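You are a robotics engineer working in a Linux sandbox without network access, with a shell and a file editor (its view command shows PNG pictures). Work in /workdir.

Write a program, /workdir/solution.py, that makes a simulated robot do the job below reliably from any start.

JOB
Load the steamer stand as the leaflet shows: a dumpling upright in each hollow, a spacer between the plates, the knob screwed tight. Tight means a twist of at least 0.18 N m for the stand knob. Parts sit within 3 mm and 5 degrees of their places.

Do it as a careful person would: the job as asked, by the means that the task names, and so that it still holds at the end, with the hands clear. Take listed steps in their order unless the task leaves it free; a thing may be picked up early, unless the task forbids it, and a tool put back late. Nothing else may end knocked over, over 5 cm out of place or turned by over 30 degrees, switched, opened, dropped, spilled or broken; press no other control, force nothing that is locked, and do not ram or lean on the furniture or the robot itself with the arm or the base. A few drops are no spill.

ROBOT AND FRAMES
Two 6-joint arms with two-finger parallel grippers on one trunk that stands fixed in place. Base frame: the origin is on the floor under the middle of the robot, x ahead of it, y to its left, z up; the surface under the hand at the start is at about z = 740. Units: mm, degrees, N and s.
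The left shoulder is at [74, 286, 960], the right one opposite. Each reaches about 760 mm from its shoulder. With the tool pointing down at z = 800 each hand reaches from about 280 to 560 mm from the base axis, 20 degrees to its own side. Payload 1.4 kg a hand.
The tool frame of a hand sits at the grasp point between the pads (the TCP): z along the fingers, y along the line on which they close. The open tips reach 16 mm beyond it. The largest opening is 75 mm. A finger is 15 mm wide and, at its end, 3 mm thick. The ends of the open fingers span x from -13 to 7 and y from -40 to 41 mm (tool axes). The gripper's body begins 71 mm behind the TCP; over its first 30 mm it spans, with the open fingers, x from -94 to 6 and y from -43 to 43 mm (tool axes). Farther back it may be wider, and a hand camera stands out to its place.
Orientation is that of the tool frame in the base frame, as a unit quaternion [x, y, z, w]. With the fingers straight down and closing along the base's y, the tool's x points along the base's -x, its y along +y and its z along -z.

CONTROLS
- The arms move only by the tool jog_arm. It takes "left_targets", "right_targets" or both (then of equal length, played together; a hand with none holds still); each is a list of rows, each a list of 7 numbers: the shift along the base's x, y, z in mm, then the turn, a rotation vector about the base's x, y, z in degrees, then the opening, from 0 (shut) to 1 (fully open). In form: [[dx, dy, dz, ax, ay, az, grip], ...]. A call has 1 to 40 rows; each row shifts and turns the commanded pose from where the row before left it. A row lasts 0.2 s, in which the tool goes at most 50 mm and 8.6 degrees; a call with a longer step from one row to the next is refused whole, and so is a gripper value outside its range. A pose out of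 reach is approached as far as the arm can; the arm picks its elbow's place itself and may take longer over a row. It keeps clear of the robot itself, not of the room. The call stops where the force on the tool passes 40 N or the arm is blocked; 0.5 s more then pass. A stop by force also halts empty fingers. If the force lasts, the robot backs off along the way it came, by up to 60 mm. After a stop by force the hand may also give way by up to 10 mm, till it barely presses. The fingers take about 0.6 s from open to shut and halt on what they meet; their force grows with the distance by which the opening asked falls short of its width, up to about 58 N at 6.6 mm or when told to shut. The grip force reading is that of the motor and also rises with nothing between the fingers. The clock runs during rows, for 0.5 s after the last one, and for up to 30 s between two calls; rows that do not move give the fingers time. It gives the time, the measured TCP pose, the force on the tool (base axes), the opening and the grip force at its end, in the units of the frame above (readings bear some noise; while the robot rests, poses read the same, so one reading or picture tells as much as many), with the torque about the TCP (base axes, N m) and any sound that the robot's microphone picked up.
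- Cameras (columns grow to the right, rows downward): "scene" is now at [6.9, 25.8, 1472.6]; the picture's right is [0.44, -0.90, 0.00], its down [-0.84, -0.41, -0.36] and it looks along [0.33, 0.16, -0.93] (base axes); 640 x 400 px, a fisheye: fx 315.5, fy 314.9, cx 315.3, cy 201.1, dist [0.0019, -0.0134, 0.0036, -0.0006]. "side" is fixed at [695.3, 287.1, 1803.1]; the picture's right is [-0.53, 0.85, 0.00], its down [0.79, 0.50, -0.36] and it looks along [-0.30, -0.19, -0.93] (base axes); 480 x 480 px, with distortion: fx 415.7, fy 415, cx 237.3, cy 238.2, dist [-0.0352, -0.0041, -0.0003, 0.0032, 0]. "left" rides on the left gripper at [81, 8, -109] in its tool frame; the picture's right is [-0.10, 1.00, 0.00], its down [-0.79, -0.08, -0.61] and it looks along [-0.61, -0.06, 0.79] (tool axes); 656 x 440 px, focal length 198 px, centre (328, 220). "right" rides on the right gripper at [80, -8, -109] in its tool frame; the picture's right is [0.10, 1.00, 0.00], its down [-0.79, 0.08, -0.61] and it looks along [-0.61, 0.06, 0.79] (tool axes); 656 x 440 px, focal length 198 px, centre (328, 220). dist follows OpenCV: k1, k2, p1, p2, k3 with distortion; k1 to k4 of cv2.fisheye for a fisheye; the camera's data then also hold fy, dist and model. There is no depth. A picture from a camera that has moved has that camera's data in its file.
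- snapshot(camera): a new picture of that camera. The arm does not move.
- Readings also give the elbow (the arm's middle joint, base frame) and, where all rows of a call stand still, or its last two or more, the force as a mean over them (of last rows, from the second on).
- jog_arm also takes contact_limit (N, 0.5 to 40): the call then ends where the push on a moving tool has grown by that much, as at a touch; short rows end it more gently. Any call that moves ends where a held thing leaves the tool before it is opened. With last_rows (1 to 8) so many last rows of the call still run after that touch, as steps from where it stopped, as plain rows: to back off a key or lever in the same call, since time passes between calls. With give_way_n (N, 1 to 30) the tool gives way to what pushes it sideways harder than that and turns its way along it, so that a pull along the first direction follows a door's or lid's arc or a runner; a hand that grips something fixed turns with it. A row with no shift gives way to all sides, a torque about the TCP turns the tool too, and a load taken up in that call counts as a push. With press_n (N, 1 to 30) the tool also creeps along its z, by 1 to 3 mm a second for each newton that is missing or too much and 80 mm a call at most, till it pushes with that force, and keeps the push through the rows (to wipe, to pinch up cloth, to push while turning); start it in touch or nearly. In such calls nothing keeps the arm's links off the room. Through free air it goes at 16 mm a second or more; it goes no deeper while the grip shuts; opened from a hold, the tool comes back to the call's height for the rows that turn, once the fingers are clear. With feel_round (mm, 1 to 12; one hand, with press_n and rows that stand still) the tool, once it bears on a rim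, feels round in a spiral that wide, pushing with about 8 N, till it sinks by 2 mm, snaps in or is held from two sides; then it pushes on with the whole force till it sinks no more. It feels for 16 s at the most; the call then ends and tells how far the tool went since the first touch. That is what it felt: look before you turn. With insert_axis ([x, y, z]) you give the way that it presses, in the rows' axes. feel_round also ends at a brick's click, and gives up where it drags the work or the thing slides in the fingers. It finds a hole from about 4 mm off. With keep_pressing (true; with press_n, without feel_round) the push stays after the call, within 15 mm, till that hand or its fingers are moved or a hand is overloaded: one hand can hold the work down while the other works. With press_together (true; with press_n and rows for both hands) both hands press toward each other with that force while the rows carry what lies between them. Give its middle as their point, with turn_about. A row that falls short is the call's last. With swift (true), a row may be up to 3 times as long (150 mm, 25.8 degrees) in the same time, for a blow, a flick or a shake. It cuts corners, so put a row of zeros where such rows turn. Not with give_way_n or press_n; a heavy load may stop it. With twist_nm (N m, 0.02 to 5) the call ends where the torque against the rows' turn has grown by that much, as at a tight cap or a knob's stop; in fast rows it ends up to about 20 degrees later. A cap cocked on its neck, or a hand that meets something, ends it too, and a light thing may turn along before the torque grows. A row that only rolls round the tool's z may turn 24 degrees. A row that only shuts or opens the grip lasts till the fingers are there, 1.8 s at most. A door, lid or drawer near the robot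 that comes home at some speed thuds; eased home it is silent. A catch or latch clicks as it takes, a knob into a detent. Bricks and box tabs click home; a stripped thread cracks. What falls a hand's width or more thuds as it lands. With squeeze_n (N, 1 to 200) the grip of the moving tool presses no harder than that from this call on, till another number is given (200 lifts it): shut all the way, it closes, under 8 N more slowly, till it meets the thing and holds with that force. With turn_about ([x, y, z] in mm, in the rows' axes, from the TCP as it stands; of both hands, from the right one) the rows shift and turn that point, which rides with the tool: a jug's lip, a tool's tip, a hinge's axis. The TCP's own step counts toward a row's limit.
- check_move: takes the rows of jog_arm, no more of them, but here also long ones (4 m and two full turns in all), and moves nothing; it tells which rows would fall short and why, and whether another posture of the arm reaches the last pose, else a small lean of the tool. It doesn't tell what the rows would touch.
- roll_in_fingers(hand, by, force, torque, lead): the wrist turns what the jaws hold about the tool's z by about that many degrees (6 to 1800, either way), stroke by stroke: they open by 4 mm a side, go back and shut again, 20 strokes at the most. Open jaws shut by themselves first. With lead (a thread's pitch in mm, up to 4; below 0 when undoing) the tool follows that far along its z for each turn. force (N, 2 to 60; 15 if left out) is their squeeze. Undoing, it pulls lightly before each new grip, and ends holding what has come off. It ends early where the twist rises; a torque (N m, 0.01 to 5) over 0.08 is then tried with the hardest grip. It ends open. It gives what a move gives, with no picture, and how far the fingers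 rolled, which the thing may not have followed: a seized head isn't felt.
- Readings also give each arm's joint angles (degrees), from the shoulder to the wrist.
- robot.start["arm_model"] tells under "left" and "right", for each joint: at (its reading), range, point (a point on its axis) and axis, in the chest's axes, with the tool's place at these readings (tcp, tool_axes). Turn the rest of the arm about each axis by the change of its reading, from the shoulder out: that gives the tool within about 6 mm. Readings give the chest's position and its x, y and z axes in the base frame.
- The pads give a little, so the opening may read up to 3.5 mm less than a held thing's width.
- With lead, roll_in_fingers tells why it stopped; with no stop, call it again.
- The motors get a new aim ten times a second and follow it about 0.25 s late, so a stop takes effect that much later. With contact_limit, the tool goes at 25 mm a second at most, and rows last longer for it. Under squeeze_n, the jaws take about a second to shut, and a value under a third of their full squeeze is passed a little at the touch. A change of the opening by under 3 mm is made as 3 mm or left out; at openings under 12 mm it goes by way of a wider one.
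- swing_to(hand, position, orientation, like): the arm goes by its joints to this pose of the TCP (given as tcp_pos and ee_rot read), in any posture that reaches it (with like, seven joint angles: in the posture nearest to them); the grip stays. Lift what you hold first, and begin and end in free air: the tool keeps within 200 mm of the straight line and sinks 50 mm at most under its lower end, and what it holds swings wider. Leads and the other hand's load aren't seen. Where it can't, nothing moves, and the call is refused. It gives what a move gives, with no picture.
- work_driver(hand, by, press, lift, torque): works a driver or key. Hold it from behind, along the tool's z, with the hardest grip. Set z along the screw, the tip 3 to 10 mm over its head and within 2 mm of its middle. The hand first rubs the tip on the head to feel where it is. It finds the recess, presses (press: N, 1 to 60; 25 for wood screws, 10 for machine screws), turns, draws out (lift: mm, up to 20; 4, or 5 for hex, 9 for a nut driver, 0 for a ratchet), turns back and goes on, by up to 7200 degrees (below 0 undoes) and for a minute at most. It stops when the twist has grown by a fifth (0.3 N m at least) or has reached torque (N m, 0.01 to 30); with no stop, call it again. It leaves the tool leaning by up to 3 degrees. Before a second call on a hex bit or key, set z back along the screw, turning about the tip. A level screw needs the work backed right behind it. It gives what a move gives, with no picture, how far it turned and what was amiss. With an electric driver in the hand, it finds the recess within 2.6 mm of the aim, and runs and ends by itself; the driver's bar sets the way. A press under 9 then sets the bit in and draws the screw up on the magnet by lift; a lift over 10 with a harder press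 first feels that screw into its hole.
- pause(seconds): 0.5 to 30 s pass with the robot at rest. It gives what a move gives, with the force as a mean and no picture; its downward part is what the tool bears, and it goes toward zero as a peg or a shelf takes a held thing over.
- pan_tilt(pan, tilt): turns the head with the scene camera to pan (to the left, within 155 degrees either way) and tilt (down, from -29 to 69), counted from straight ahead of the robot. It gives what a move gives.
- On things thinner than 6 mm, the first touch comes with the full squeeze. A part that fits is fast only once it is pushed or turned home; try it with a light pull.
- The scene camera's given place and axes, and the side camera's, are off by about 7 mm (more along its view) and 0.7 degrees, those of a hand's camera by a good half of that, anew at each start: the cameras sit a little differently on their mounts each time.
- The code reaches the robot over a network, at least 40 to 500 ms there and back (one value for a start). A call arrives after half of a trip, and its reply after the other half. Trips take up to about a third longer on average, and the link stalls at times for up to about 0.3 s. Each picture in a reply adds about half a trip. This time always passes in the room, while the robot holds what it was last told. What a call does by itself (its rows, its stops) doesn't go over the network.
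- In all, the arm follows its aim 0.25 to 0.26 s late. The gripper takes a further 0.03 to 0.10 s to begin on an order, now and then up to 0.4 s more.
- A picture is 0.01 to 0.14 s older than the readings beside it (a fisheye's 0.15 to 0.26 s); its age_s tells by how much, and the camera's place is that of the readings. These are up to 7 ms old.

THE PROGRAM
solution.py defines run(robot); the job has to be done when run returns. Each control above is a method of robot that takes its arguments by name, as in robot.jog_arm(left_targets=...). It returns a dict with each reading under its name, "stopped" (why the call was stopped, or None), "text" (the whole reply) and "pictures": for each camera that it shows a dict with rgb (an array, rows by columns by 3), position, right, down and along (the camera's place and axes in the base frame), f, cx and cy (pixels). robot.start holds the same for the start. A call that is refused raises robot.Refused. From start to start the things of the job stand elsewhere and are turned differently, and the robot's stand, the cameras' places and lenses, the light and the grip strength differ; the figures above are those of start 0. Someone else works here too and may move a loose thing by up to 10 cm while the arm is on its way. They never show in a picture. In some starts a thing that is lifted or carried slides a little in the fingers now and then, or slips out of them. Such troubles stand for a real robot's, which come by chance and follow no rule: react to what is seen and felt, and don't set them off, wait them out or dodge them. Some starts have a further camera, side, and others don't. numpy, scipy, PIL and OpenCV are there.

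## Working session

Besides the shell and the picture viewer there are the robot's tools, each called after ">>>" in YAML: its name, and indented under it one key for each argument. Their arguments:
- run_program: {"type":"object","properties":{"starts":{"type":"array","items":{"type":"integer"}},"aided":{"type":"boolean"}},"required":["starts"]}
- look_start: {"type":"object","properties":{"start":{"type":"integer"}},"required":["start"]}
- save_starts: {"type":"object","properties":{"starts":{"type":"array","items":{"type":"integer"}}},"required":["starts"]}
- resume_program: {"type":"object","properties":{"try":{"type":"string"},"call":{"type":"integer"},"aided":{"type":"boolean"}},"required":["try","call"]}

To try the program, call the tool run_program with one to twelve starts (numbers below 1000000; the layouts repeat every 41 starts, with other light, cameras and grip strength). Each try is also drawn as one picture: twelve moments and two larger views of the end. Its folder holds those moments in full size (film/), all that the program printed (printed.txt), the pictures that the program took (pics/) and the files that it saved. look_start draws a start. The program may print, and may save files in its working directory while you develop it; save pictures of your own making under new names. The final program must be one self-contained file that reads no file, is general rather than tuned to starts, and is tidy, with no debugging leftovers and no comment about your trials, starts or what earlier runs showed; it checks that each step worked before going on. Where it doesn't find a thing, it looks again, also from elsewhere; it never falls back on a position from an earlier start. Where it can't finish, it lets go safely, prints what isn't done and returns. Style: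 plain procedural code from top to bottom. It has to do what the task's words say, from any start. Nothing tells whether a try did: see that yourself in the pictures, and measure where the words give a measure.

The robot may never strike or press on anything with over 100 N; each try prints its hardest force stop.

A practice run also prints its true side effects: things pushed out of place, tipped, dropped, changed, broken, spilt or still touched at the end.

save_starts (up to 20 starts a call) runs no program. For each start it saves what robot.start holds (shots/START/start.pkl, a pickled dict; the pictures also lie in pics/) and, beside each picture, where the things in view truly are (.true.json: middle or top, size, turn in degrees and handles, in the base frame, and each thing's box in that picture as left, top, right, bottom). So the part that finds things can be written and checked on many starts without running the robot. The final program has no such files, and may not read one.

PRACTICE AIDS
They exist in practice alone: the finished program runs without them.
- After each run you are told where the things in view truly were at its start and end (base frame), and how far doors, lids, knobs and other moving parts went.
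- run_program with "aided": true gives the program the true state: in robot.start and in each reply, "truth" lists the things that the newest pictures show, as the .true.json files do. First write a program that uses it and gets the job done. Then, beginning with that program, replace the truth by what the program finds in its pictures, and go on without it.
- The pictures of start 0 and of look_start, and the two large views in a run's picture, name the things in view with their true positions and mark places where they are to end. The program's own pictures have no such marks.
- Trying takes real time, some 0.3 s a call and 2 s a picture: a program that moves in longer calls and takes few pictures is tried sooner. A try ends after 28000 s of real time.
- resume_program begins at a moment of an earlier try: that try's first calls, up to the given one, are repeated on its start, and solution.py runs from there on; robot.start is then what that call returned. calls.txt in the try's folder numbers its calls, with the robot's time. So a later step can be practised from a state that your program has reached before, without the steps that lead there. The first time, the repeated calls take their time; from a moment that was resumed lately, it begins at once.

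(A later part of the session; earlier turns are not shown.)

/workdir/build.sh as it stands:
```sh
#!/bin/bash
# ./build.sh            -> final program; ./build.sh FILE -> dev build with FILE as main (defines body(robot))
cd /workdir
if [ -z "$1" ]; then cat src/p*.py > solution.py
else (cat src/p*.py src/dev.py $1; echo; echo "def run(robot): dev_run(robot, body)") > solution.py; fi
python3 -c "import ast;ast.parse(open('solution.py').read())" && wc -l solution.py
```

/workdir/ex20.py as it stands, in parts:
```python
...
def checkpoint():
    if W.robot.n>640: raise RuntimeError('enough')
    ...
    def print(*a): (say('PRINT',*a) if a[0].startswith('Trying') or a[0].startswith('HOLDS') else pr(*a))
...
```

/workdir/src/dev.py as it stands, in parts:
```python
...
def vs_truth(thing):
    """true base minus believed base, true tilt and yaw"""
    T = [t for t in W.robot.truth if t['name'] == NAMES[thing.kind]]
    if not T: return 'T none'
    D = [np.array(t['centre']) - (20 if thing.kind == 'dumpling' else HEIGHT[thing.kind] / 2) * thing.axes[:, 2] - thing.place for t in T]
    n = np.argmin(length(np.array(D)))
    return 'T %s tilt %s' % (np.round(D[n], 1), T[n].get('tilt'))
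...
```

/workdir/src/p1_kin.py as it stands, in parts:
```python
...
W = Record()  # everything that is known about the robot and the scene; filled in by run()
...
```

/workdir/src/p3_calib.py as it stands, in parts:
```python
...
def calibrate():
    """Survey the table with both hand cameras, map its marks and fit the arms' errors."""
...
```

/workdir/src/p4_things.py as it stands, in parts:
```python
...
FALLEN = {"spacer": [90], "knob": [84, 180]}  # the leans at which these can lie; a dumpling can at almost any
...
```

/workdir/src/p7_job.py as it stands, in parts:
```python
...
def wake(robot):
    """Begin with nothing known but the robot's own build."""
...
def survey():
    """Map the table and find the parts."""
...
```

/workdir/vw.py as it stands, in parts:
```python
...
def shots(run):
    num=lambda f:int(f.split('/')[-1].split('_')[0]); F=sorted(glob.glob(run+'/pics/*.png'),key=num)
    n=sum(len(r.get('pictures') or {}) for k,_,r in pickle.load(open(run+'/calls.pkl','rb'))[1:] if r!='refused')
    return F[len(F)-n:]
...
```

>>> run_program:
  starts: [25,26,27,28,29,30,31,32,33,34]

```text
start 25: the program ran to its end; ended at 1323 s after 691 calls; force stops 0; side effects: none; picture: runs/066_start25/film.png
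truly, at the start (base frame, mm): steamer stand middle [533.0, 102.0, 824.0], turned -88.0 degrees; steamer plate middle [345.0, 266.0, 754.0], turned -85.0 degrees; rice dumpling middle [285.0, -71.0, 764.0], turned -89.0 degrees; rice dumpling middle [286.0, -139.0, 764.0], turned -52.0 degrees; rice dumpling middle [287.0, -207.0, 764.0], turned -15.0 degrees; rice dumpling middle [289.0, -275.0, 764.0], turned 22.0 degrees; brass spacer middle [544.0, -55.0, 752.0], turned -88.0 degrees; steamer plate middle [373.0, 516.0, 754.0], turned -70.0 degrees; rice dumpling middle [353.0, -70.0, 764.0], turned -52.0 degrees; rice dumpling middle [354.0, -138.0, 764.0], turned -15.0 degrees; rice dumpling middle [355.0, -206.0, 764.0], turned 22.0 degrees; rice dumpling middle [357.0, -274.0, 764.0], turned 59.0 degrees; brass spacer middle [614.0, -94.0, 752.0], turned -121.0 degrees; steamer plate middle [518.0, 415.0, 754.0], turned -50.0 degrees; rice dumpling middle [421.0, -69.0, 764.0], turned -15.0 degrees; rice dumpling middle [422.0, -137.0, 764.0], turned 22.0 degrees
truly, at the end (base frame, mm): steamer stand middle [309.0, 65.0, 824.0], turned -107.0 degrees; steamer plate middle [309.0, 64.0, 776.0], turned -44.0 degrees; rice dumpling middle [259.0, 63.0, 785.0], turned -160.0 degrees; rice dumpling middle [310.0, 15.0, 785.0], turned -113.0 degrees; rice dumpling middle [260.0, 65.0, 837.0], turned 93.0 degrees; rice dumpling middle [259.0, 65.0, 889.0], turned 10.0 degrees; steamer plate middle [308.0, 65.0, 880.0], turned -136.0 degrees; rice dumpling middle [310.0, 114.0, 785.0], turned 27.0 degrees; rice dumpling middle [358.0, 66.0, 785.0], turned -96.0 degrees; rice dumpling middle [309.0, 114.0, 837.0], turned 59.0 degrees; rice dumpling middle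 [358.0, 63.0, 889.0], turned 37.0 degrees; brass spacer middle [309.0, 66.0, 854.0], turned -93.0 degrees; steamer plate middle [309.0, 64.0, 828.0], turned -135.0 degrees; rice dumpling middle [309.0, 115.0, 889.0], turned 43.0 degrees; rice dumpling middle [357.0, 66.0, 837.0], turned 30.0 degrees; rice dumpling middle [309.0, 13.0, 837.0], turned 7.0 degrees
Trying again: the right arm stopped short: stopped in row 8 (right hand): the held thing left the tool; the commanded pose is now the measured one.
The steamer stand is loaded and its knob is tight.

start 26: the program ran to its end; ended at 1385 s after 757 calls; force stops 0; side effects: none; picture: runs/066_start26/film.png
truly, at the start (base frame, mm): steamer stand middle [553.0, 134.0, 824.0], turned -105.0 degrees; steamer plate middle [446.0, 315.0, 754.0], turned -90.0 degrees; rice dumpling middle [380.0, -10.0, 764.0], turned -89.0 degrees; rice dumpling middle [382.0, -78.0, 764.0], turned -52.0 degrees; rice dumpling middle [384.0, -146.0, 764.0], turned -15.0 degrees; rice dumpling middle [386.0, -214.0, 764.0], turned 22.0 degrees; brass spacer middle [659.0, -14.0, 752.0], turned 134.0 degrees; steamer plate middle [446.0, 515.0, 754.0], turned -70.0 degrees; rice dumpling middle [448.0, -8.0, 764.0], turned -52.0 degrees; rice dumpling middle [450.0, -76.0, 764.0], turned -15.0 degrees; rice dumpling middle [452.0, -144.0, 764.0], turned 22.0 degrees; rice dumpling middle [454.0, -212.0, 764.0], turned 59.0 degrees; brass spacer middle [629.0, -134.0, 752.0], turned -62.0 degrees; steamer plate middle [629.0, 418.0, 754.0], turned -50.0 degrees; rice dumpling middle [516.0, -6.0, 764.0], turned -15.0 degrees; rice dumpling middle [518.0, -74.0, 764.0], turned 22.0 degrees
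truly, at the end (base frame, mm): steamer stand middle [395.0, 135.0, 824.0], turned -117.0 degrees; steamer plate middle [395.0, 135.0, 776.0], turned 62.0 degrees; rice dumpling middle [347.0, 118.0, 785.0], turned -150.0 degrees; rice dumpling middle [443.0, 150.0, 785.0], turned -103.0 degrees; rice dumpling middle [381.0, 182.0, 837.0], turned -37.0 degrees; rice dumpling middle [443.0, 150.0, 889.0], turned 90.0 degrees; brass spacer middle [395.0, 135.0, 802.0], turned 158.0 degrees; steamer plate middle [395.0, 135.0, 880.0], turned -119.0 degrees; rice dumpling middle [410.0, 85.0, 785.0], turned -134.0 degrees; rice dumpling middle [380.0, 181.0, 785.0], turned 1.0 degrees; rice dumpling middle [345.0, 120.0, 837.0], turned 41.0 degrees; rice dumpling middle [379.0, 182.0, 889.0], turned 107.0 degrees; brass spacer middle [395.0, 135.0, 854.0], turned -34.0 degrees; steamer plate middle [395.0, 135.0, 828.0], turned -118.0 degrees; rice dumpling middle [346.0, 121.0, 889.0], turned 3.0 degrees; rice dumpling middle [444.0, 148.0, 837.0], turned -80.0 degrees
Trying again: the left arm stopped short: stopped in row 5 (left hand): the held thing left the tool; the commanded pose is now the measured one.
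The steamer stand is loaded and its knob is tight.

start 27: the program ran to its end; ended at 1005 s after 487 calls; force stops 0; side effects: none; picture: runs/066_start27/film.png
truly, at the start (base frame, mm): steamer stand middle [574.0, 6.0, 824.0], turned -83.0 degrees; steamer plate middle [453.0, 197.0, 754.0], turned -97.0 degrees; rice dumpling middle [396.0, -195.0, 764.0], turned -86.0 degrees; rice dumpling middle [401.0, -263.0, 764.0], turned -49.0 degrees; rice dumpling middle [407.0, -331.0, 764.0], turned -12.0 degrees; rice dumpling middle [412.0, -398.0, 764.0], turned 25.0 degrees; brass spacer middle [731.0, -82.0, 752.0], turned -96.0 degrees; steamer plate middle [502.0, 471.0, 754.0], turned -75.0 degrees; rice dumpling middle [464.0, -190.0, 764.0], turned -49.0 degrees; rice dumpling middle [469.0, -257.0, 764.0], turned -12.0 degrees; rice dumpling middle [474.0, -325.0, 764.0], turned 25.0 degrees; rice dumpling middle [480.0, -393.0, 764.0], turned 62.0 degrees; brass spacer middle [767.0, -176.0, 752.0], turned -115.0 degrees; steamer plate middle [618.0, 315.0, 754.0], turned -50.0 degrees; rice dumpling middle [532.0, -184.0, 764.0], turned -12.0 degrees; rice dumpling middle [537.0, -252.0, 764.0], turned 25.0 degrees
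truly, at the end (base frame, mm): steamer stand middle [398.0, -71.0, 824.0], turned -103.0 degrees; steamer plate middle [398.0, -72.0, 776.0], turned 34.0 degrees; rice dumpling middle [396.0, -195.0, 764.0], turned -86.0 degrees; rice dumpling middle [389.0, -121.0, 785.0], turned -99.0 degrees; rice dumpling middle [409.0, -24.0, 785.0], turned 19.0 degrees; rice dumpling middle [412.0, -398.0, 764.0], turned 25.0 degrees; brass spacer middle [398.0, -71.0, 802.0], turned -101.0 degrees; steamer plate middle [502.0, 471.0, 754.0], turned -75.0 degrees; rice dumpling middle [351.0, -64.0, 785.0], turned -19.0 degrees; rice dumpling middle [447.0, -81.0, 785.0], turned 9.0 degrees; rice dumpling middle [351.0, -63.0, 837.0], turned 146.0 degrees; rice dumpling middle [448.0, -81.0, 837.0], turned 152.0 degrees; brass spacer middle [767.0, -176.0, 752.0], turned -115.0 degrees; steamer plate middle [399.0, -72.0, 828.0], turned -56.0 degrees; rice dumpling middle [532.0, -184.0, 764.0], turned -12.0 degrees; rice dumpling middle [410.0, -22.0, 837.0], turned 66.0 degrees
Trying again: the right arm stopped short: stopped in row 7 (right hand): the held thing left the tool; the commanded pose is now the measured one.
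Trying again: neither arm can take the spacer.
Trying again: neither arm can take the spacer.
Trying again: neither arm can take the spacer.
Trying again: neither arm can take the spacer.
Trying again: neither arm can take the spacer.
Trying again: neither arm can take the spacer.
Trying again: neither arm can take the spacer.
Trying again: neither arm can take the spacer.
Trying again: neither arm can take the spacer.
Giving up: neither arm can take the spacer. Not done: 1 x plate, 1 x spacer, 1 x knob, 4 x dumpling, tightening the knob.

start 28: the program ran to its end; ended at 1733 s after 747 calls; force stops 0; side effects: none; picture: runs/066_start28/film.png
truly, at the start (base frame, mm): steamer stand middle [474.0, 117.0, 824.0], turned -106.0 degrees; steamer plate middle [385.0, 309.0, 754.0], turned -94.0 degrees; rice dumpling middle [333.0, -48.0, 764.0], turned -85.0 degrees; rice dumpling middle [339.0, -116.0, 764.0], turned -48.0 degrees; rice dumpling middle [345.0, -184.0, 764.0], turned -11.0 degrees; rice dumpling middle [351.0, -251.0, 764.0], turned 26.0 degrees; brass spacer middle [635.0, 33.0, 752.0], turned -74.0 degrees; steamer plate middle [396.0, 515.0, 754.0], turned -70.0 degrees; rice dumpling middle [400.0, -42.0, 764.0], turned -48.0 degrees; rice dumpling middle [407.0, -110.0, 764.0], turned -11.0 degrees; rice dumpling middle [413.0, -177.0, 764.0], turned 26.0 degrees; rice dumpling middle [419.0, -245.0, 764.0], turned 63.0 degrees; brass spacer middle [696.0, -117.0, 752.0], turned -68.0 degrees; steamer plate middle [578.0, 437.0, 754.0], turned -35.0 degrees; rice dumpling middle [468.0, -36.0, 764.0], turned -11.0 degrees; rice dumpling middle [474.0, -103.0, 764.0], turned 26.0 degrees
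truly, at the end (base frame, mm): steamer stand middle [364.0, 102.0, 824.0], turned -113.0 degrees; steamer plate middle [364.0, 102.0, 776.0], turned -35.0 degrees; rice dumpling middle [373.0, 52.0, 785.0], turned -76.0 degrees; rice dumpling middle [412.0, 112.0, 785.0], turned 81.0 degrees; rice dumpling middle [316.0, 93.0, 837.0], turned 127.0 degrees; rice dumpling middle [313.0, 94.0, 889.0], turned 33.0 degrees; brass spacer middle [364.0, 102.0, 854.0], turned -87.0 degrees; steamer plate middle [364.0, 103.0, 880.0], turned -126.0 degrees; rice dumpling middle [356.0, 151.0, 785.0], turned 120.0 degrees; rice dumpling middle [315.0, 92.0, 785.0], turned 99.0 degrees; rice dumpling middle [357.0, 149.0, 837.0], turned 34.0 degrees; rice dumpling middle [411.0, 110.0, 889.0], turned 11.0 degrees; brass spacer middle [364.0, 102.0, 802.0], turned -35.0 degrees; steamer plate middle [364.0, 102.0, 828.0], turned -35.0 degrees; rice dumpling middle [356.0, 152.0, 889.0], turned -33.0 degrees; rice dumpling middle [414.0, 110.0, 837.0], turned -86.0 degrees
The steamer stand is loaded and its knob is tight.

start 29: the program ran to its end; ended at 1386 s after 739 calls; force stops 0; side effects: none; picture: runs/066_start29/film.png
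truly, at the start (base frame, mm): steamer stand middle [417.0, 133.0, 824.0], turned -170.0 degrees; steamer plate middle [368.0, 335.0, 754.0], turned -104.0 degrees; rice dumpling middle [298.0, -31.0, 764.0], turned -94.0 degrees; rice dumpling middle [293.0, -99.0, 764.0], turned -57.0 degrees; rice dumpling middle [289.0, -167.0, 764.0], turned -20.0 degrees; rice dumpling middle [284.0, -235.0, 764.0], turned 17.0 degrees; brass spacer middle [613.0, 106.0, 752.0], turned -51.0 degrees; steamer plate middle [359.0, 573.0, 754.0], turned -72.0 degrees; rice dumpling middle [366.0, -36.0, 764.0], turned -57.0 degrees; rice dumpling middle [361.0, -104.0, 764.0], turned -20.0 degrees; rice dumpling middle [357.0, -172.0, 764.0], turned 17.0 degrees; rice dumpling middle [352.0, -240.0, 764.0], turned 54.0 degrees; brass spacer middle [597.0, 33.0, 752.0], turned 78.0 degrees; steamer plate middle [547.0, 495.0, 754.0], turned -61.0 degrees; rice dumpling middle [433.0, -40.0, 764.0], turned -20.0 degrees; rice dumpling middle [429.0, -108.0, 764.0], turned 17.0 degrees
truly, at the end (base frame, mm): steamer stand middle [357.0, 118.0, 824.0], turned -176.0 degrees; steamer plate middle [356.0, 118.0, 776.0], turned -122.0 degrees; rice dumpling middle [345.0, 165.0, 785.0], turned 15.0 degrees; rice dumpling middle [367.0, 69.0, 785.0], turned -108.0 degrees; rice dumpling middle [367.0, 67.0, 837.0], turned -101.0 degrees; rice dumpling middle [308.0, 108.0, 889.0], turned 35.0 degrees; brass spacer middle [356.0, 117.0, 854.0], turned -65.0 degrees; steamer plate middle [356.0, 118.0, 880.0], turned -123.0 degrees; rice dumpling middle [405.0, 129.0, 785.0], turned 22.0 degrees; rice dumpling middle [308.0, 106.0, 785.0], turned 89.0 degrees; rice dumpling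 middle [307.0, 105.0, 837.0], turned 156.0 degrees; rice dumpling middle [346.0, 165.0, 889.0], turned 62.0 degrees; brass spacer middle [356.0, 117.0, 802.0], turned 100.0 degrees; steamer plate middle [357.0, 117.0, 828.0], turned -123.0 degrees; rice dumpling middle [345.0, 165.0, 837.0], turned 5.0 degrees; rice dumpling middle [404.0, 128.0, 889.0], turned 82.0 degrees
The steamer stand is loaded and its knob is tight.

start 30: the program ran to its end; ended at 1397 s after 721 calls; force stops 0; side effects: none; picture: runs/066_start30/film.png
truly, at the start (base frame, mm): steamer stand middle [549.0, 147.0, 824.0], turned 138.0 degrees; steamer plate middle [428.0, 347.0, 754.0], turned -89.0 degrees; rice dumpling middle [337.0, -6.0, 764.0], turned -89.0 degrees; rice dumpling middle [338.0, -74.0, 764.0], turned -52.0 degrees; rice dumpling middle [340.0, -142.0, 764.0], turned -15.0 degrees; rice dumpling middle [342.0, -210.0, 764.0], turned 22.0 degrees; brass spacer middle [673.0, 43.0, 752.0], turned -122.0 degrees; steamer plate middle [409.0, 568.0, 754.0], turned -74.0 degrees; rice dumpling middle [405.0, -4.0, 764.0], turned -52.0 degrees; rice dumpling middle [406.0, -72.0, 764.0], turned -15.0 degrees; rice dumpling middle [408.0, -140.0, 764.0], turned 22.0 degrees; rice dumpling middle [410.0, -208.0, 764.0], turned 59.0 degrees; brass spacer middle [647.0, -94.0, 752.0], turned -58.0 degrees; steamer plate middle [568.0, 465.0, 754.0], turned -50.0 degrees; rice dumpling middle [473.0, -3.0, 764.0], turned -15.0 degrees; rice dumpling middle [474.0, -71.0, 764.0], turned 22.0 degrees
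truly, at the end (base frame, mm): steamer stand middle [377.0, 145.0, 824.0], turned 125.0 degrees; steamer plate middle [376.0, 145.0, 776.0], turned 62.0 degrees; rice dumpling middle [392.0, 96.0, 785.0], turned -70.0 degrees; rice dumpling middle [425.0, 158.0, 785.0], turned -43.0 degrees; rice dumpling middle [390.0, 96.0, 837.0], turned -17.0 degrees; rice dumpling middle [327.0, 130.0, 889.0], turned 29.0 degrees; brass spacer middle [377.0, 145.0, 802.0], turned -122.0 degrees; steamer plate middle [376.0, 145.0, 880.0], turned -120.0 degrees; rice dumpling middle [329.0, 131.0, 785.0], turned -103.0 degrees; rice dumpling middle [361.0, 191.0, 785.0], turned -7.0 degrees; rice dumpling middle [328.0, 131.0, 837.0], turned 30.0 degrees; rice dumpling middle [362.0, 193.0, 889.0], turned 107.0 degrees; brass spacer middle [377.0, 146.0, 854.0], turned -29.0 degrees; steamer plate middle [377.0, 145.0, 828.0], turned -119.0 degrees; rice dumpling middle [425.0, 159.0, 837.0], turned 23.0 degrees; rice dumpling middle [363.0, 192.0, 837.0], turned -10.0 degrees
The steamer stand is loaded and its knob is tight.

start 31: the program ran to its end; ended at 1525 s after 734 calls; force stops 0; side effects: none; picture: runs/066_start31/film.png
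truly, at the start (base frame, mm): steamer stand middle [605.0, 0.0, 824.0], turned -28.0 degrees; steamer plate middle [452.0, 199.0, 754.0], turned -87.0 degrees; rice dumpling middle [401.0, -179.0, 764.0], turned -83.0 degrees; rice dumpling middle [410.0, -247.0, 764.0], turned -46.0 degrees; rice dumpling middle [418.0, -314.0, 764.0], turned -9.0 degrees; rice dumpling middle [427.0, -382.0, 764.0], turned 28.0 degrees; brass spacer middle [686.0, -164.0, 752.0], turned -97.0 degrees; steamer plate middle [446.0, 415.0, 754.0], turned -70.0 degrees; rice dumpling middle [469.0, -171.0, 764.0], turned -46.0 degrees; rice dumpling middle [477.0, -238.0, 764.0], turned -9.0 degrees; rice dumpling middle [486.0, -306.0, 764.0], turned 28.0 degrees; rice dumpling middle [494.0, -373.0, 764.0], turned 65.0 degrees; brass spacer middle [670.0, -216.0, 752.0], turned -90.0 degrees; steamer plate middle [627.0, 312.0, 754.0], turned -56.0 degrees; rice dumpling middle [536.0, -162.0, 764.0], turned -9.0 degrees; rice dumpling middle [545.0, -230.0, 764.0], turned 28.0 degrees
truly, at the end (base frame, mm): steamer stand middle [400.0, -49.0, 824.0], turned -18.0 degrees; steamer plate middle [400.0, -49.0, 776.0], turned 36.0 degrees; rice dumpling middle [391.0, -98.0, 889.0], turned -105.0 degrees; rice dumpling middle [393.0, -99.0, 785.0], turned -97.0 degrees; rice dumpling middle [409.0, -2.0, 785.0], turned 20.0 degrees; rice dumpling middle [449.0, -58.0, 889.0], turned 6.0 degrees; brass spacer middle [400.0, -49.0, 802.0], turned -123.0 degrees; steamer plate middle [400.0, -49.0, 880.0], turned -145.0 degrees; rice dumpling middle [352.0, -43.0, 785.0], turned -7.0 degrees; rice dumpling middle [449.0, -58.0, 785.0], turned 11.0 degrees; rice dumpling middle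 [353.0, -42.0, 837.0], turned 147.0 degrees; rice dumpling middle [449.0, -57.0, 837.0], turned 164.0 degrees; brass spacer middle [400.0, -49.0, 854.0], turned -62.0 degrees; steamer plate middle [400.0, -50.0, 828.0], turned -55.0 degrees; rice dumpling middle [409.0, 0.0, 889.0], turned 9.0 degrees; rice dumpling middle [409.0, 0.0, 837.0], turned 67.0 degrees
The steamer stand is loaded and its knob is tight.

start 32: the program ran to its end; ended at 1383 s after 692 calls; force stops 0; side effects: none; picture: runs/066_start32/film.png
truly, at the start (base frame, mm): steamer stand middle [438.0, 25.0, 824.0], turned -118.0 degrees; steamer plate middle [296.0, 215.0, 754.0], turned -90.0 degrees; rice dumpling middle [256.0, -154.0, 764.0], turned -85.0 degrees; rice dumpling middle [262.0, -222.0, 764.0], turned -48.0 degrees; rice dumpling middle [267.0, -289.0, 764.0], turned -11.0 degrees; rice dumpling middle [273.0, -357.0, 764.0], turned 26.0 degrees; brass spacer middle [576.0, -126.0, 752.0], turned 101.0 degrees; steamer plate middle [384.0, 480.0, 754.0], turned -80.0 degrees; rice dumpling middle [324.0, -148.0, 764.0], turned -48.0 degrees; rice dumpling middle [330.0, -216.0, 764.0], turned -11.0 degrees; rice dumpling middle [335.0, -284.0, 764.0], turned 26.0 degrees; rice dumpling middle [340.0, -352.0, 764.0], turned 63.0 degrees; brass spacer middle [567.0, -218.0, 752.0], turned -93.0 degrees; steamer plate middle [479.0, 296.0, 754.0], turned -33.0 degrees; rice dumpling middle [392.0, -143.0, 764.0], turned -11.0 degrees; rice dumpling middle [397.0, -211.0, 764.0], turned 26.0 degrees
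truly, at the end (base frame, mm): steamer stand middle [278.0, 7.0, 824.0], turned -132.0 degrees; steamer plate middle [279.0, 7.0, 776.0], turned -54.0 degrees; rice dumpling middle [230.0, 14.0, 837.0], turned 3.0 degrees; rice dumpling middle [327.0, -2.0, 889.0], turned -50.0 degrees; rice dumpling middle [327.0, -2.0, 837.0], turned -12.0 degrees; rice dumpling middle [286.0, 55.0, 889.0], turned 34.0 degrees; brass spacer middle [278.0, 7.0, 854.0], turned 130.0 degrees; steamer plate middle [278.0, 7.0, 880.0], turned -145.0 degrees; rice dumpling middle [287.0, 58.0, 785.0], turned -98.0 degrees; rice dumpling middle [232.0, 14.0, 785.0], turned 58.0 degrees; rice dumpling middle [328.0, 1.0, 785.0], turned 66.0 degrees; rice dumpling middle [270.0, -41.0, 837.0], turned 82.0 degrees; brass spacer middle [278.0, 8.0, 802.0], turned -53.0 degrees; steamer plate middle [278.0, 7.0, 828.0], turned -54.0 degrees; rice dumpling middle [230.0, 16.0, 889.0], turned -53.0 degrees; rice dumpling middle [271.0, -42.0, 785.0], turned -35.0 degrees
The steamer stand is loaded and its knob is tight.

start 33: the program ran to its end; ended at 1347 s after 702 calls; force stops 0; side effects: none; picture: runs/066_start33/film.png
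truly, at the start (base frame, mm): steamer stand middle [482.0, 186.0, 824.0], turned 14.0 degrees; steamer plate middle [279.0, 340.0, 754.0], turned -91.0 degrees; rice dumpling middle [246.0, -22.0, 764.0], turned -87.0 degrees; rice dumpling middle [249.0, -89.0, 764.0], turned -50.0 degrees; rice dumpling middle [252.0, -157.0, 764.0], turned -13.0 degrees; rice dumpling middle [255.0, -225.0, 764.0], turned 24.0 degrees; brass spacer middle [413.0, 77.0, 752.0], turned -64.0 degrees; steamer plate middle [374.0, 614.0, 754.0], turned -32.0 degrees; rice dumpling middle [314.0, -19.0, 764.0], turned -50.0 degrees; rice dumpling middle [317.0, -86.0, 764.0], turned -13.0 degrees; rice dumpling middle [320.0, -154.0, 764.0], turned 24.0 degrees; rice dumpling middle [323.0, -222.0, 764.0], turned 61.0 degrees; brass spacer middle [558.0, 48.0, 752.0], turned -116.0 degrees; steamer plate middle [468.0, 465.0, 754.0], turned -50.0 degrees; rice dumpling middle [382.0, -16.0, 764.0], turned -13.0 degrees; rice dumpling middle [385.0, -83.0, 764.0], turned 24.0 degrees
truly, at the end (base frame, mm): steamer stand middle [307.0, 113.0, 824.0], turned -11.0 degrees; steamer plate middle [307.0, 113.0, 776.0], turned 142.0 degrees; rice dumpling middle [355.0, 117.0, 889.0], turned -60.0 degrees; rice dumpling middle [301.0, 161.0, 837.0], turned -31.0 degrees; rice dumpling middle [302.0, 161.0, 889.0], turned 24.0 degrees; rice dumpling middle [257.0, 107.0, 889.0], turned 162.0 degrees; brass spacer middle [307.0, 112.0, 854.0], turned -75.0 degrees; steamer plate middle [307.0, 113.0, 880.0], turned -129.0 degrees; rice dumpling middle [314.0, 63.0, 785.0], turned -31.0 degrees; rice dumpling middle [300.0, 161.0, 785.0], turned 86.0 degrees; rice dumpling middle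 [355.0, 118.0, 837.0], turned 162.0 degrees; rice dumpling middle [312.0, 63.0, 837.0], turned -30.0 degrees; brass spacer middle [307.0, 113.0, 802.0], turned -128.0 degrees; steamer plate middle [307.0, 112.0, 828.0], turned -128.0 degrees; rice dumpling middle [358.0, 119.0, 785.0], turned -14.0 degrees; rice dumpling middle [258.0, 108.0, 785.0], turned 63.0 degrees
The steamer stand is loaded and its knob is tight.

start 34: the program ran to its end; ended at 1493 s after 742 calls; force stops 0; side effects: none; picture: runs/066_start34/film.png
truly, at the start (base frame, mm): steamer stand middle [554.0, 178.0, 824.0], turned -108.0 degrees; steamer plate middle [396.0, 365.0, 754.0], turned -90.0 degrees; rice dumpling middle [377.0, 18.0, 764.0], turned -98.0 degrees; rice dumpling middle [367.0, -50.0, 764.0], turned -61.0 degrees; rice dumpling middle [357.0, -117.0, 764.0], turned -24.0 degrees; rice dumpling middle [347.0, -184.0, 764.0], turned 13.0 degrees; brass spacer middle [650.0, 10.0, 752.0], turned -118.0 degrees; steamer plate middle [495.0, 625.0, 754.0], turned -83.0 degrees; rice dumpling middle [444.0, 7.0, 764.0], turned -61.0 degrees; rice dumpling middle [434.0, -60.0, 764.0], turned -24.0 degrees; rice dumpling middle [424.0, -127.0, 764.0], turned 13.0 degrees; rice dumpling middle [414.0, -194.0, 764.0], turned 50.0 degrees; brass spacer middle [667.0, -109.0, 752.0], turned 106.0 degrees; steamer plate middle [568.0, 465.0, 754.0], turned -50.0 degrees; rice dumpling middle [512.0, -3.0, 764.0], turned -24.0 degrees; rice dumpling middle [502.0, -70.0, 764.0], turned 13.0 degrees
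truly, at the end (base frame, mm): steamer stand middle [390.0, 159.0, 824.0], turned -115.0 degrees; steamer plate middle [390.0, 159.0, 776.0], turned -114.0 degrees; rice dumpling middle [343.0, 140.0, 785.0], turned -149.0 degrees; rice dumpling middle [373.0, 205.0, 785.0], turned -22.0 degrees; rice dumpling middle [371.0, 204.0, 837.0], turned -47.0 degrees; rice dumpling middle [437.0, 175.0, 889.0], turned 51.0 degrees; brass spacer middle [390.0, 159.0, 802.0], turned -94.0 degrees; steamer plate middle [389.0, 159.0, 880.0], turned -115.0 degrees; rice dumpling middle [437.0, 175.0, 785.0], turned -142.0 degrees; rice dumpling middle [408.0, 112.0, 785.0], turned -115.0 degrees; rice dumpling middle [410.0, 113.0, 837.0], turned 41.0 degrees; rice dumpling middle [371.0, 205.0, 889.0], turned 97.0 degrees; brass spacer middle [389.0, 160.0, 854.0], turned 135.0 degrees; steamer plate middle [390.0, 159.0, 828.0], turned -24.0 degrees; rice dumpling middle [343.0, 143.0, 889.0], turned -36.0 degrees; rice dumpling middle [344.0, 139.0, 837.0], turned 40.0 degrees
The steamer stand is loaded and its knob is tight.
```

```bash
cd /workdir && ls runs/066_start25 runs/066_start25/film && tail -12 runs/066_start25/calls.txt | cut -c1-260 && python3 -c "
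import cv2
print(cv2.imread('runs/066_start25/film.png').shape)"; sed -n '/^def spare_angle/,/^def /p;/^def motor_angles/,/^def [a-z]*_pose/p' src/p1_kin.py src/p2_motion.py | head -70
```

```text
runs/066_start25:
calls.txt
film
film.png
pics
printed.txt
solution.py

runs/066_start25/film:
00_0s.png
01_47s.png
02_97s.png
03_146s.png
04_210s.png
05_327s.png
06_450s.png
07_621s.png
08_859s.png
09_1010s.png
10_1193s.png
11_1323s.png
680 1303.3 s jog_arm
681 1305.3 s jog_arm
682 1307.3 s jog_arm
683 1308.8 s jog_arm
684 1309.6 s jog_arm
685 1310.6 s jog_arm
686 1311.4 s jog_arm
687 1312.2 s jog_arm
688 1314.0 s jog_arm
689 1314.1 s snapshot
690 1315.9 s jog_arm
691 1322.6 s jog_arm
(1000, 1280, 3)
def motor_angles(arm, place, axes, way=0.0):
    """Motor angles that really bring the tool to a pose."""
    rotation, shift = mounting(arm, arm.errors, W.lean)
    q = inverse(arm, (place - shift - arm.drift) @ rotation, rotation.T @ axes)
    bend, least = np.maximum(q[..., 2] - STRAIGHT, 0), least_bend(arm, arm.errors, q)
    q = q - (bend - np.sqrt(bend ** 2 / 2 + np.sqrt(np.maximum(bend ** 4 / 4 - least ** 4, 0))))[..., None] * FOLDING
    return q - joint_error(arm.errors, sum(gravity_torques(arm, q - arm.errors[0])), way)


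def spare_angle(arm, q):
def spare_angle(arm, q):
    """How far the joints are from the nearest end of their range; each mm of reach that is left counts as a degree."""
    """How far the joints are from the nearest end of their range; each mm of reach that is left counts as a degree."""
    bend, least = q[..., 2] - STRAIGHT, np.maximum(1.15 * least_bend(arm, arm.errors, q), 8)
    bend, least = q[..., 2] - STRAIGHT, np.maximum(1.15 * least_bend(arm, arm.errors, q), 8)
    stretch = np.radians(1) ** 2 / 2 / (1 / UPPER_ARM + 1 / FOREARM) * (bend * abs(bend) - least ** 2)
    stretch = np.radians(1) ** 2 / 2 / (1 / UPPER_ARM + 1 / FOREARM) * (bend * abs(bend) - least ** 2)
    return np.minimum(np.minimum(q - arm.low, arm.high - q).min(-1), stretch)
    return np.minimum(np.minimum(q - arm.low, arm.high - q).min(-1), stretch)




# ---------------------------------------------------------------- moving
# ---------------------------------------------------------------- moving


JAW_SPAN, FULL_SQUEEZE, ROW_TIME = 75.0, 200, 0.2
JAW_SPAN, FULL_SQUEEZE, ROW_TIME = 75.0, 200, 0.2
WEIGHT = {"stand": 0.33, "plate": 0.22, "spacer": 0.06, "knob": 0.02, "dumpling": 0.03}
WEIGHT = {"stand": 0.33, "plate": 0.22, "spacer": 0.06, "knob": 0.02, "dumpling": 0.03}
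PARKED = np.array([-60.0, -15, 100, 65, 90, 0])
PARKED = np.array([-60.0, -15, 100, 65, 90, 0])




def new_arm(name, start):
def new_arm(name, start):
    side = 1 if name == "left" else -1
    model = start["arm_model"][name]
    low, high = np.array(model["range"], float)[JOINTS].T
    arm = Record(name=name, side=side, low=low, high=high, errors=ERRORS[:, 0].copy(),
                 foot=np.array([60.0, 300.0 * side, 960.0]), drift=np.zeros(3), way=np.zeros(6),
                 q=None, opening=JAW_SPAN, shut=False, squeeze=FULL_SQUEEZE, load=None, bears=0.0, slips=0, view=None,
                 trailing=TRAILING[:, 0].T.copy(), trailing_doubt=TRAILING[:, 1].T[:, :, None] ** 2 * np.eye(5))
    read_arm(arm, start)
    arm.aim = arm.q.copy()
    picture = start["pictures"][name]
    place, axes, _ = forward(arm, arm.q)
    arm.lens = axes.T @ (np.array(picture["position"]) - place)
    arm.lens_axes = axes.T @ camera_axes(picture)
    return arm


def read_arm(arm, reply):
    axes = Rotation.from_quat(reply[arm.name + "_ee_rot"]).as_matrix()
    q = inverse(arm, np.array(reply[arm.name + "_tcp_pos"]), axes)
    if arm.q is not None:
        arm.way = np.clip(arm.way + (q - arm.q) / 0.15 * (abs(q - arm.q) > 0.12), -1, 1)
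    arm.q, arm.time = q, reply["time"]
    arm.width, arm.pinch = reply[arm.name + "_width"], reply[arm.name + "_finger_force"]
    arm.force = np.array(reply[arm.name + "_contact_force"])
    arm.torque = np.array(reply[arm.name + "_torque"])


def tool_pose(arm):
```

View /workdir/runs/066_start27/film.png

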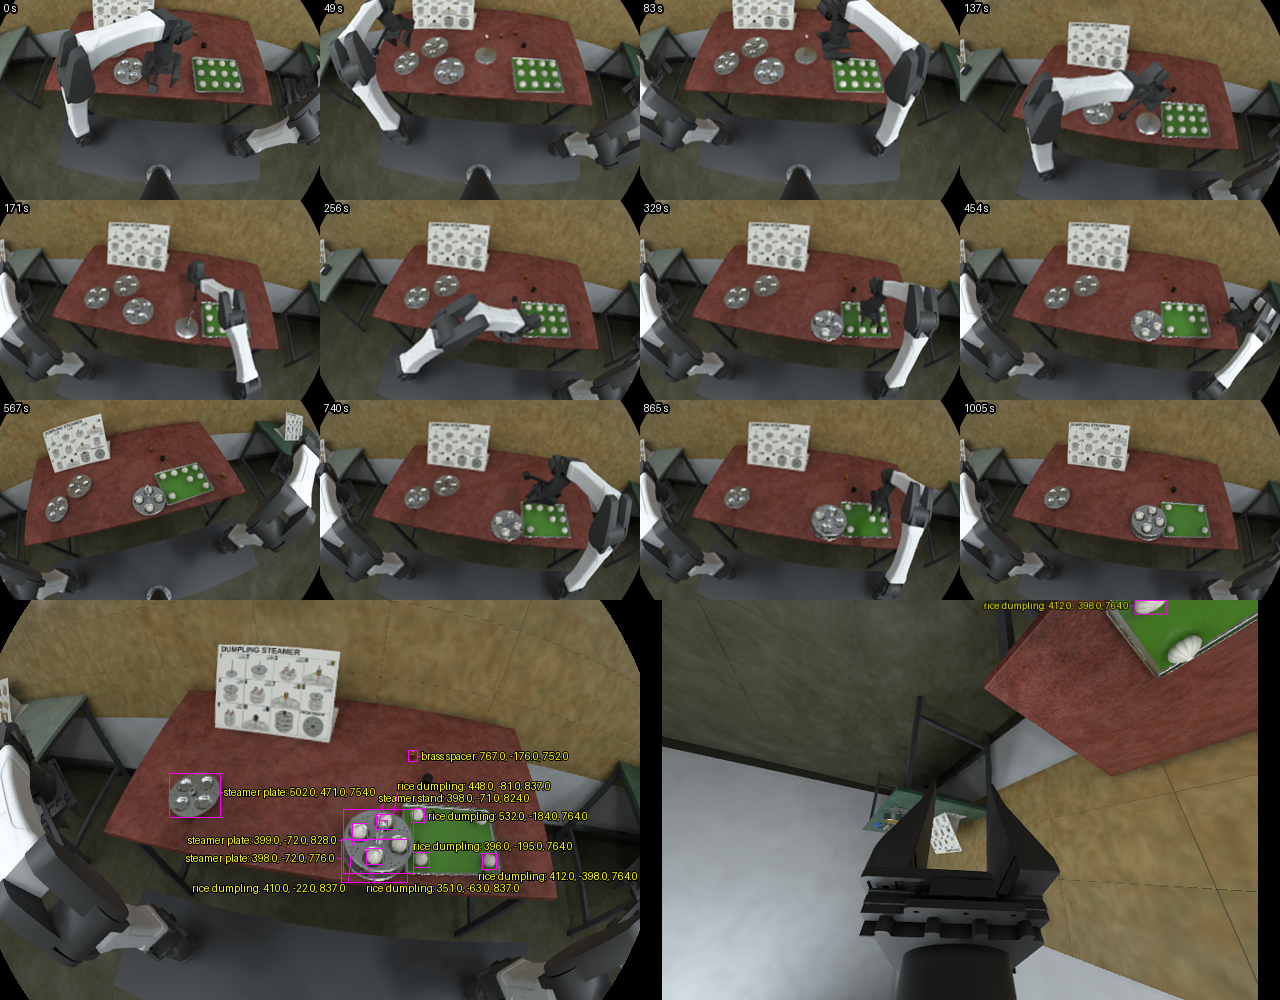

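```bash
cd /workdir && cat > endv.py <<'E'
import sys,glob,cv2,numpy as np
ims=[]
for d in sorted(glob.glob(f'runs/{sys.argv[1]}_start*')):
    F=sorted(glob.glob(d+'/pics/*.png'),key=lambda f:int(f.split('/')[-1].split('_')[0]))
    im=cv2.imread(F[-1]); im=cv2.resize(im[20:300,168:488],None,fx=1.0,fy=1.0)[::-1,::-1].copy()
    cv2.putText(im,d.split('_')[-1],(3,15),0,.55,(0,255,255),2); ims.append(im)
    big=cv2.imread(sorted(glob.glob(d+'/film/*.png'))[-1]); print(d,big.shape,end='; ')
    ims.append(cv2.resize(big[int(big.shape[0]*.25):int(big.shape[0]*.9),int(big.shape[1]*.3):int(big.shape[1]*.765)],(320,280),interpolation=cv2.INTER_CUBIC))
ims+=[ims[0]*0]*(-len(ims)%4)
cv2.imwrite('v/a.png',np.vstack([np.hstack(ims[i:i+4]) for i in range(0,len(ims),4)]))
E
python3 endv.py 066 2>&1 | tail -3; sed -n '/^def bring_nearer/,/^def way_to_hold/p;/^def clear_round/,/^def fetch/p;/^def gather/,/^def add_plate/p;/^def reach_to/,/^def bases_at/p' src/p7_job.py; cat > ex21.py <<'E'
def body(robot):
    wake(robot); calibrate(); survey(); checkpoint()
    for t in W.things: print(t.kind, t.place.round(1), vs_truth(t)) if t.kind in FALLEN else 0
E
./build.sh ex21.py
```

```text
runs/066_start25 (400, 640, 3); runs/066_start26 (400, 640, 3); runs/066_start27 (400, 640, 3); runs/066_start28 (400, 640, 3); runs/066_start29 (400, 640, 3); runs/066_start30 (400, 640, 3); runs/066_start31 (400, 640, 3); runs/066_start32 (400, 640, 3); runs/066_start33 (400, 640, 3); runs/066_start34 (400, 640, 3); def reach_to(thing):
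    return length((waist_of(thing) - nearest_arm(thing.place).foot)[:2])


def reach_costs(arm, load, bases):
    """How awkward it is for the joints alone to take a part from each of these places."""
    headings = bearing(bases - arm.foot)[:, None] + np.arange(-90, 91, 30)
    places, axes = pose_for(load, bases[:, None], headings)
    spare = np.minimum(*(spare_angle(arm, motor_angles(arm, places + up * UP, axes)) for up in (0, HOVER))).max(1)
    return np.where(spare > 3, 60 / np.clip(spare, 3, 25), np.inf)


def free_places(thing):
    """Where a part could be put, and what speaks against each place; dumplings belong on the leaf."""
    step = 2 if thing.kind == "stand" else 4
    places = PLAN[::step, ::step].reshape(-1, 3)
    on_leaf = plan_value(W.room_on_leaf, places) * (thing.kind == "dumpling")
    room = np.maximum(plan_value(W.room_on_table, places), on_leaf) - RADIUS[thing.kind]
    for other in obstacles(thing):
        radii = sum(RADIUS["plate" if kind == "stand" else kind] for kind in (thing.kind, other.kind))
        room = np.minimum(room, length((places - other.place)[:, :2]) - radii)
    costs = 2.5 * ramp(room, 40, 12) + 12 * (on_leaf <= 0) * (thing.kind == "dumpling")
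    return (places + 4 * UP * (on_leaf > 0)[:, None])[room > 10], costs[room > 10]


def bases_at(places, load):
def bring_nearer(thing, ways):
    """Stand a part where one of these ways can pick it up. Says whether there was a way."""
    places, cramped = free_places(thing)
    wishes = np.min([np.minimum(reach_costs(way.arm, way.load, places), length(places - way.arm.foot) / 10) + way.costs.min()
                     for way in ways], 0)
    away = length(places - thing.place)
    return shift_thing(thing, places, wishes + cramped + away / 300 + 99 * (away < 30))


def way_to_hold_top_plate(shift):
def clear_round(thing):
    """Move a neighbour away that keeps the hands from a part. Says whether there is one that can be moved."""
    def graspable_without(others):
        things, W.things = W.things, [each for each in W.things if each not in others]
        found = ways_to_pitch(thing) if fallen(thing) else ways_to_pick(thing)
        W.things = things
        return bool(found)

    near = [other for other in obstacles(thing)
            if not other.done and length(other.place - thing.place) < 160 + RADIUS[other.kind]]
    if near and graspable_without(near):
        for other in sorted(near, key=lambda other: (not graspable_without([other]), length(other.place - thing.place))):
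            places, cramped = free_places(other)
            wishes = (cramped + 20 * ramp(length(places - thing.place) - RADIUS[other.kind], 200, 80)
                      + length(places - other.place) / 150)
            if set_upright(other) if fallen(other) else shift_thing(other, places, wishes):
                return True
    beside_stack = stack("plate") and thing not in astray() and length((thing.place - W.stand.place)[:2]) < 170
    if beside_stack and graspable_without(near + stack()) and drag_stack(waist_of(thing)):
        review(thing)
        return True
    return False


def fetch(kind, ways, yaw=None):
def gather():
    """Bring a part nearer that takes a stretched arm, while the stack is not yet in that arm's way."""
    empty_hands()
    for thing in sorted(obstacles(), key=reach_to):
        way = Record(arm=nearest_arm(W.stand.place), load=ideal_load(thing.kind, 0), costs=np.zeros(1))
        if reach_to(thing) > 640 and not fallen(thing) and (bring_nearer(thing, [way]) or clear_round(thing)):
            return
    W.gathered = True


def add_plate():
2746 solution.py
```

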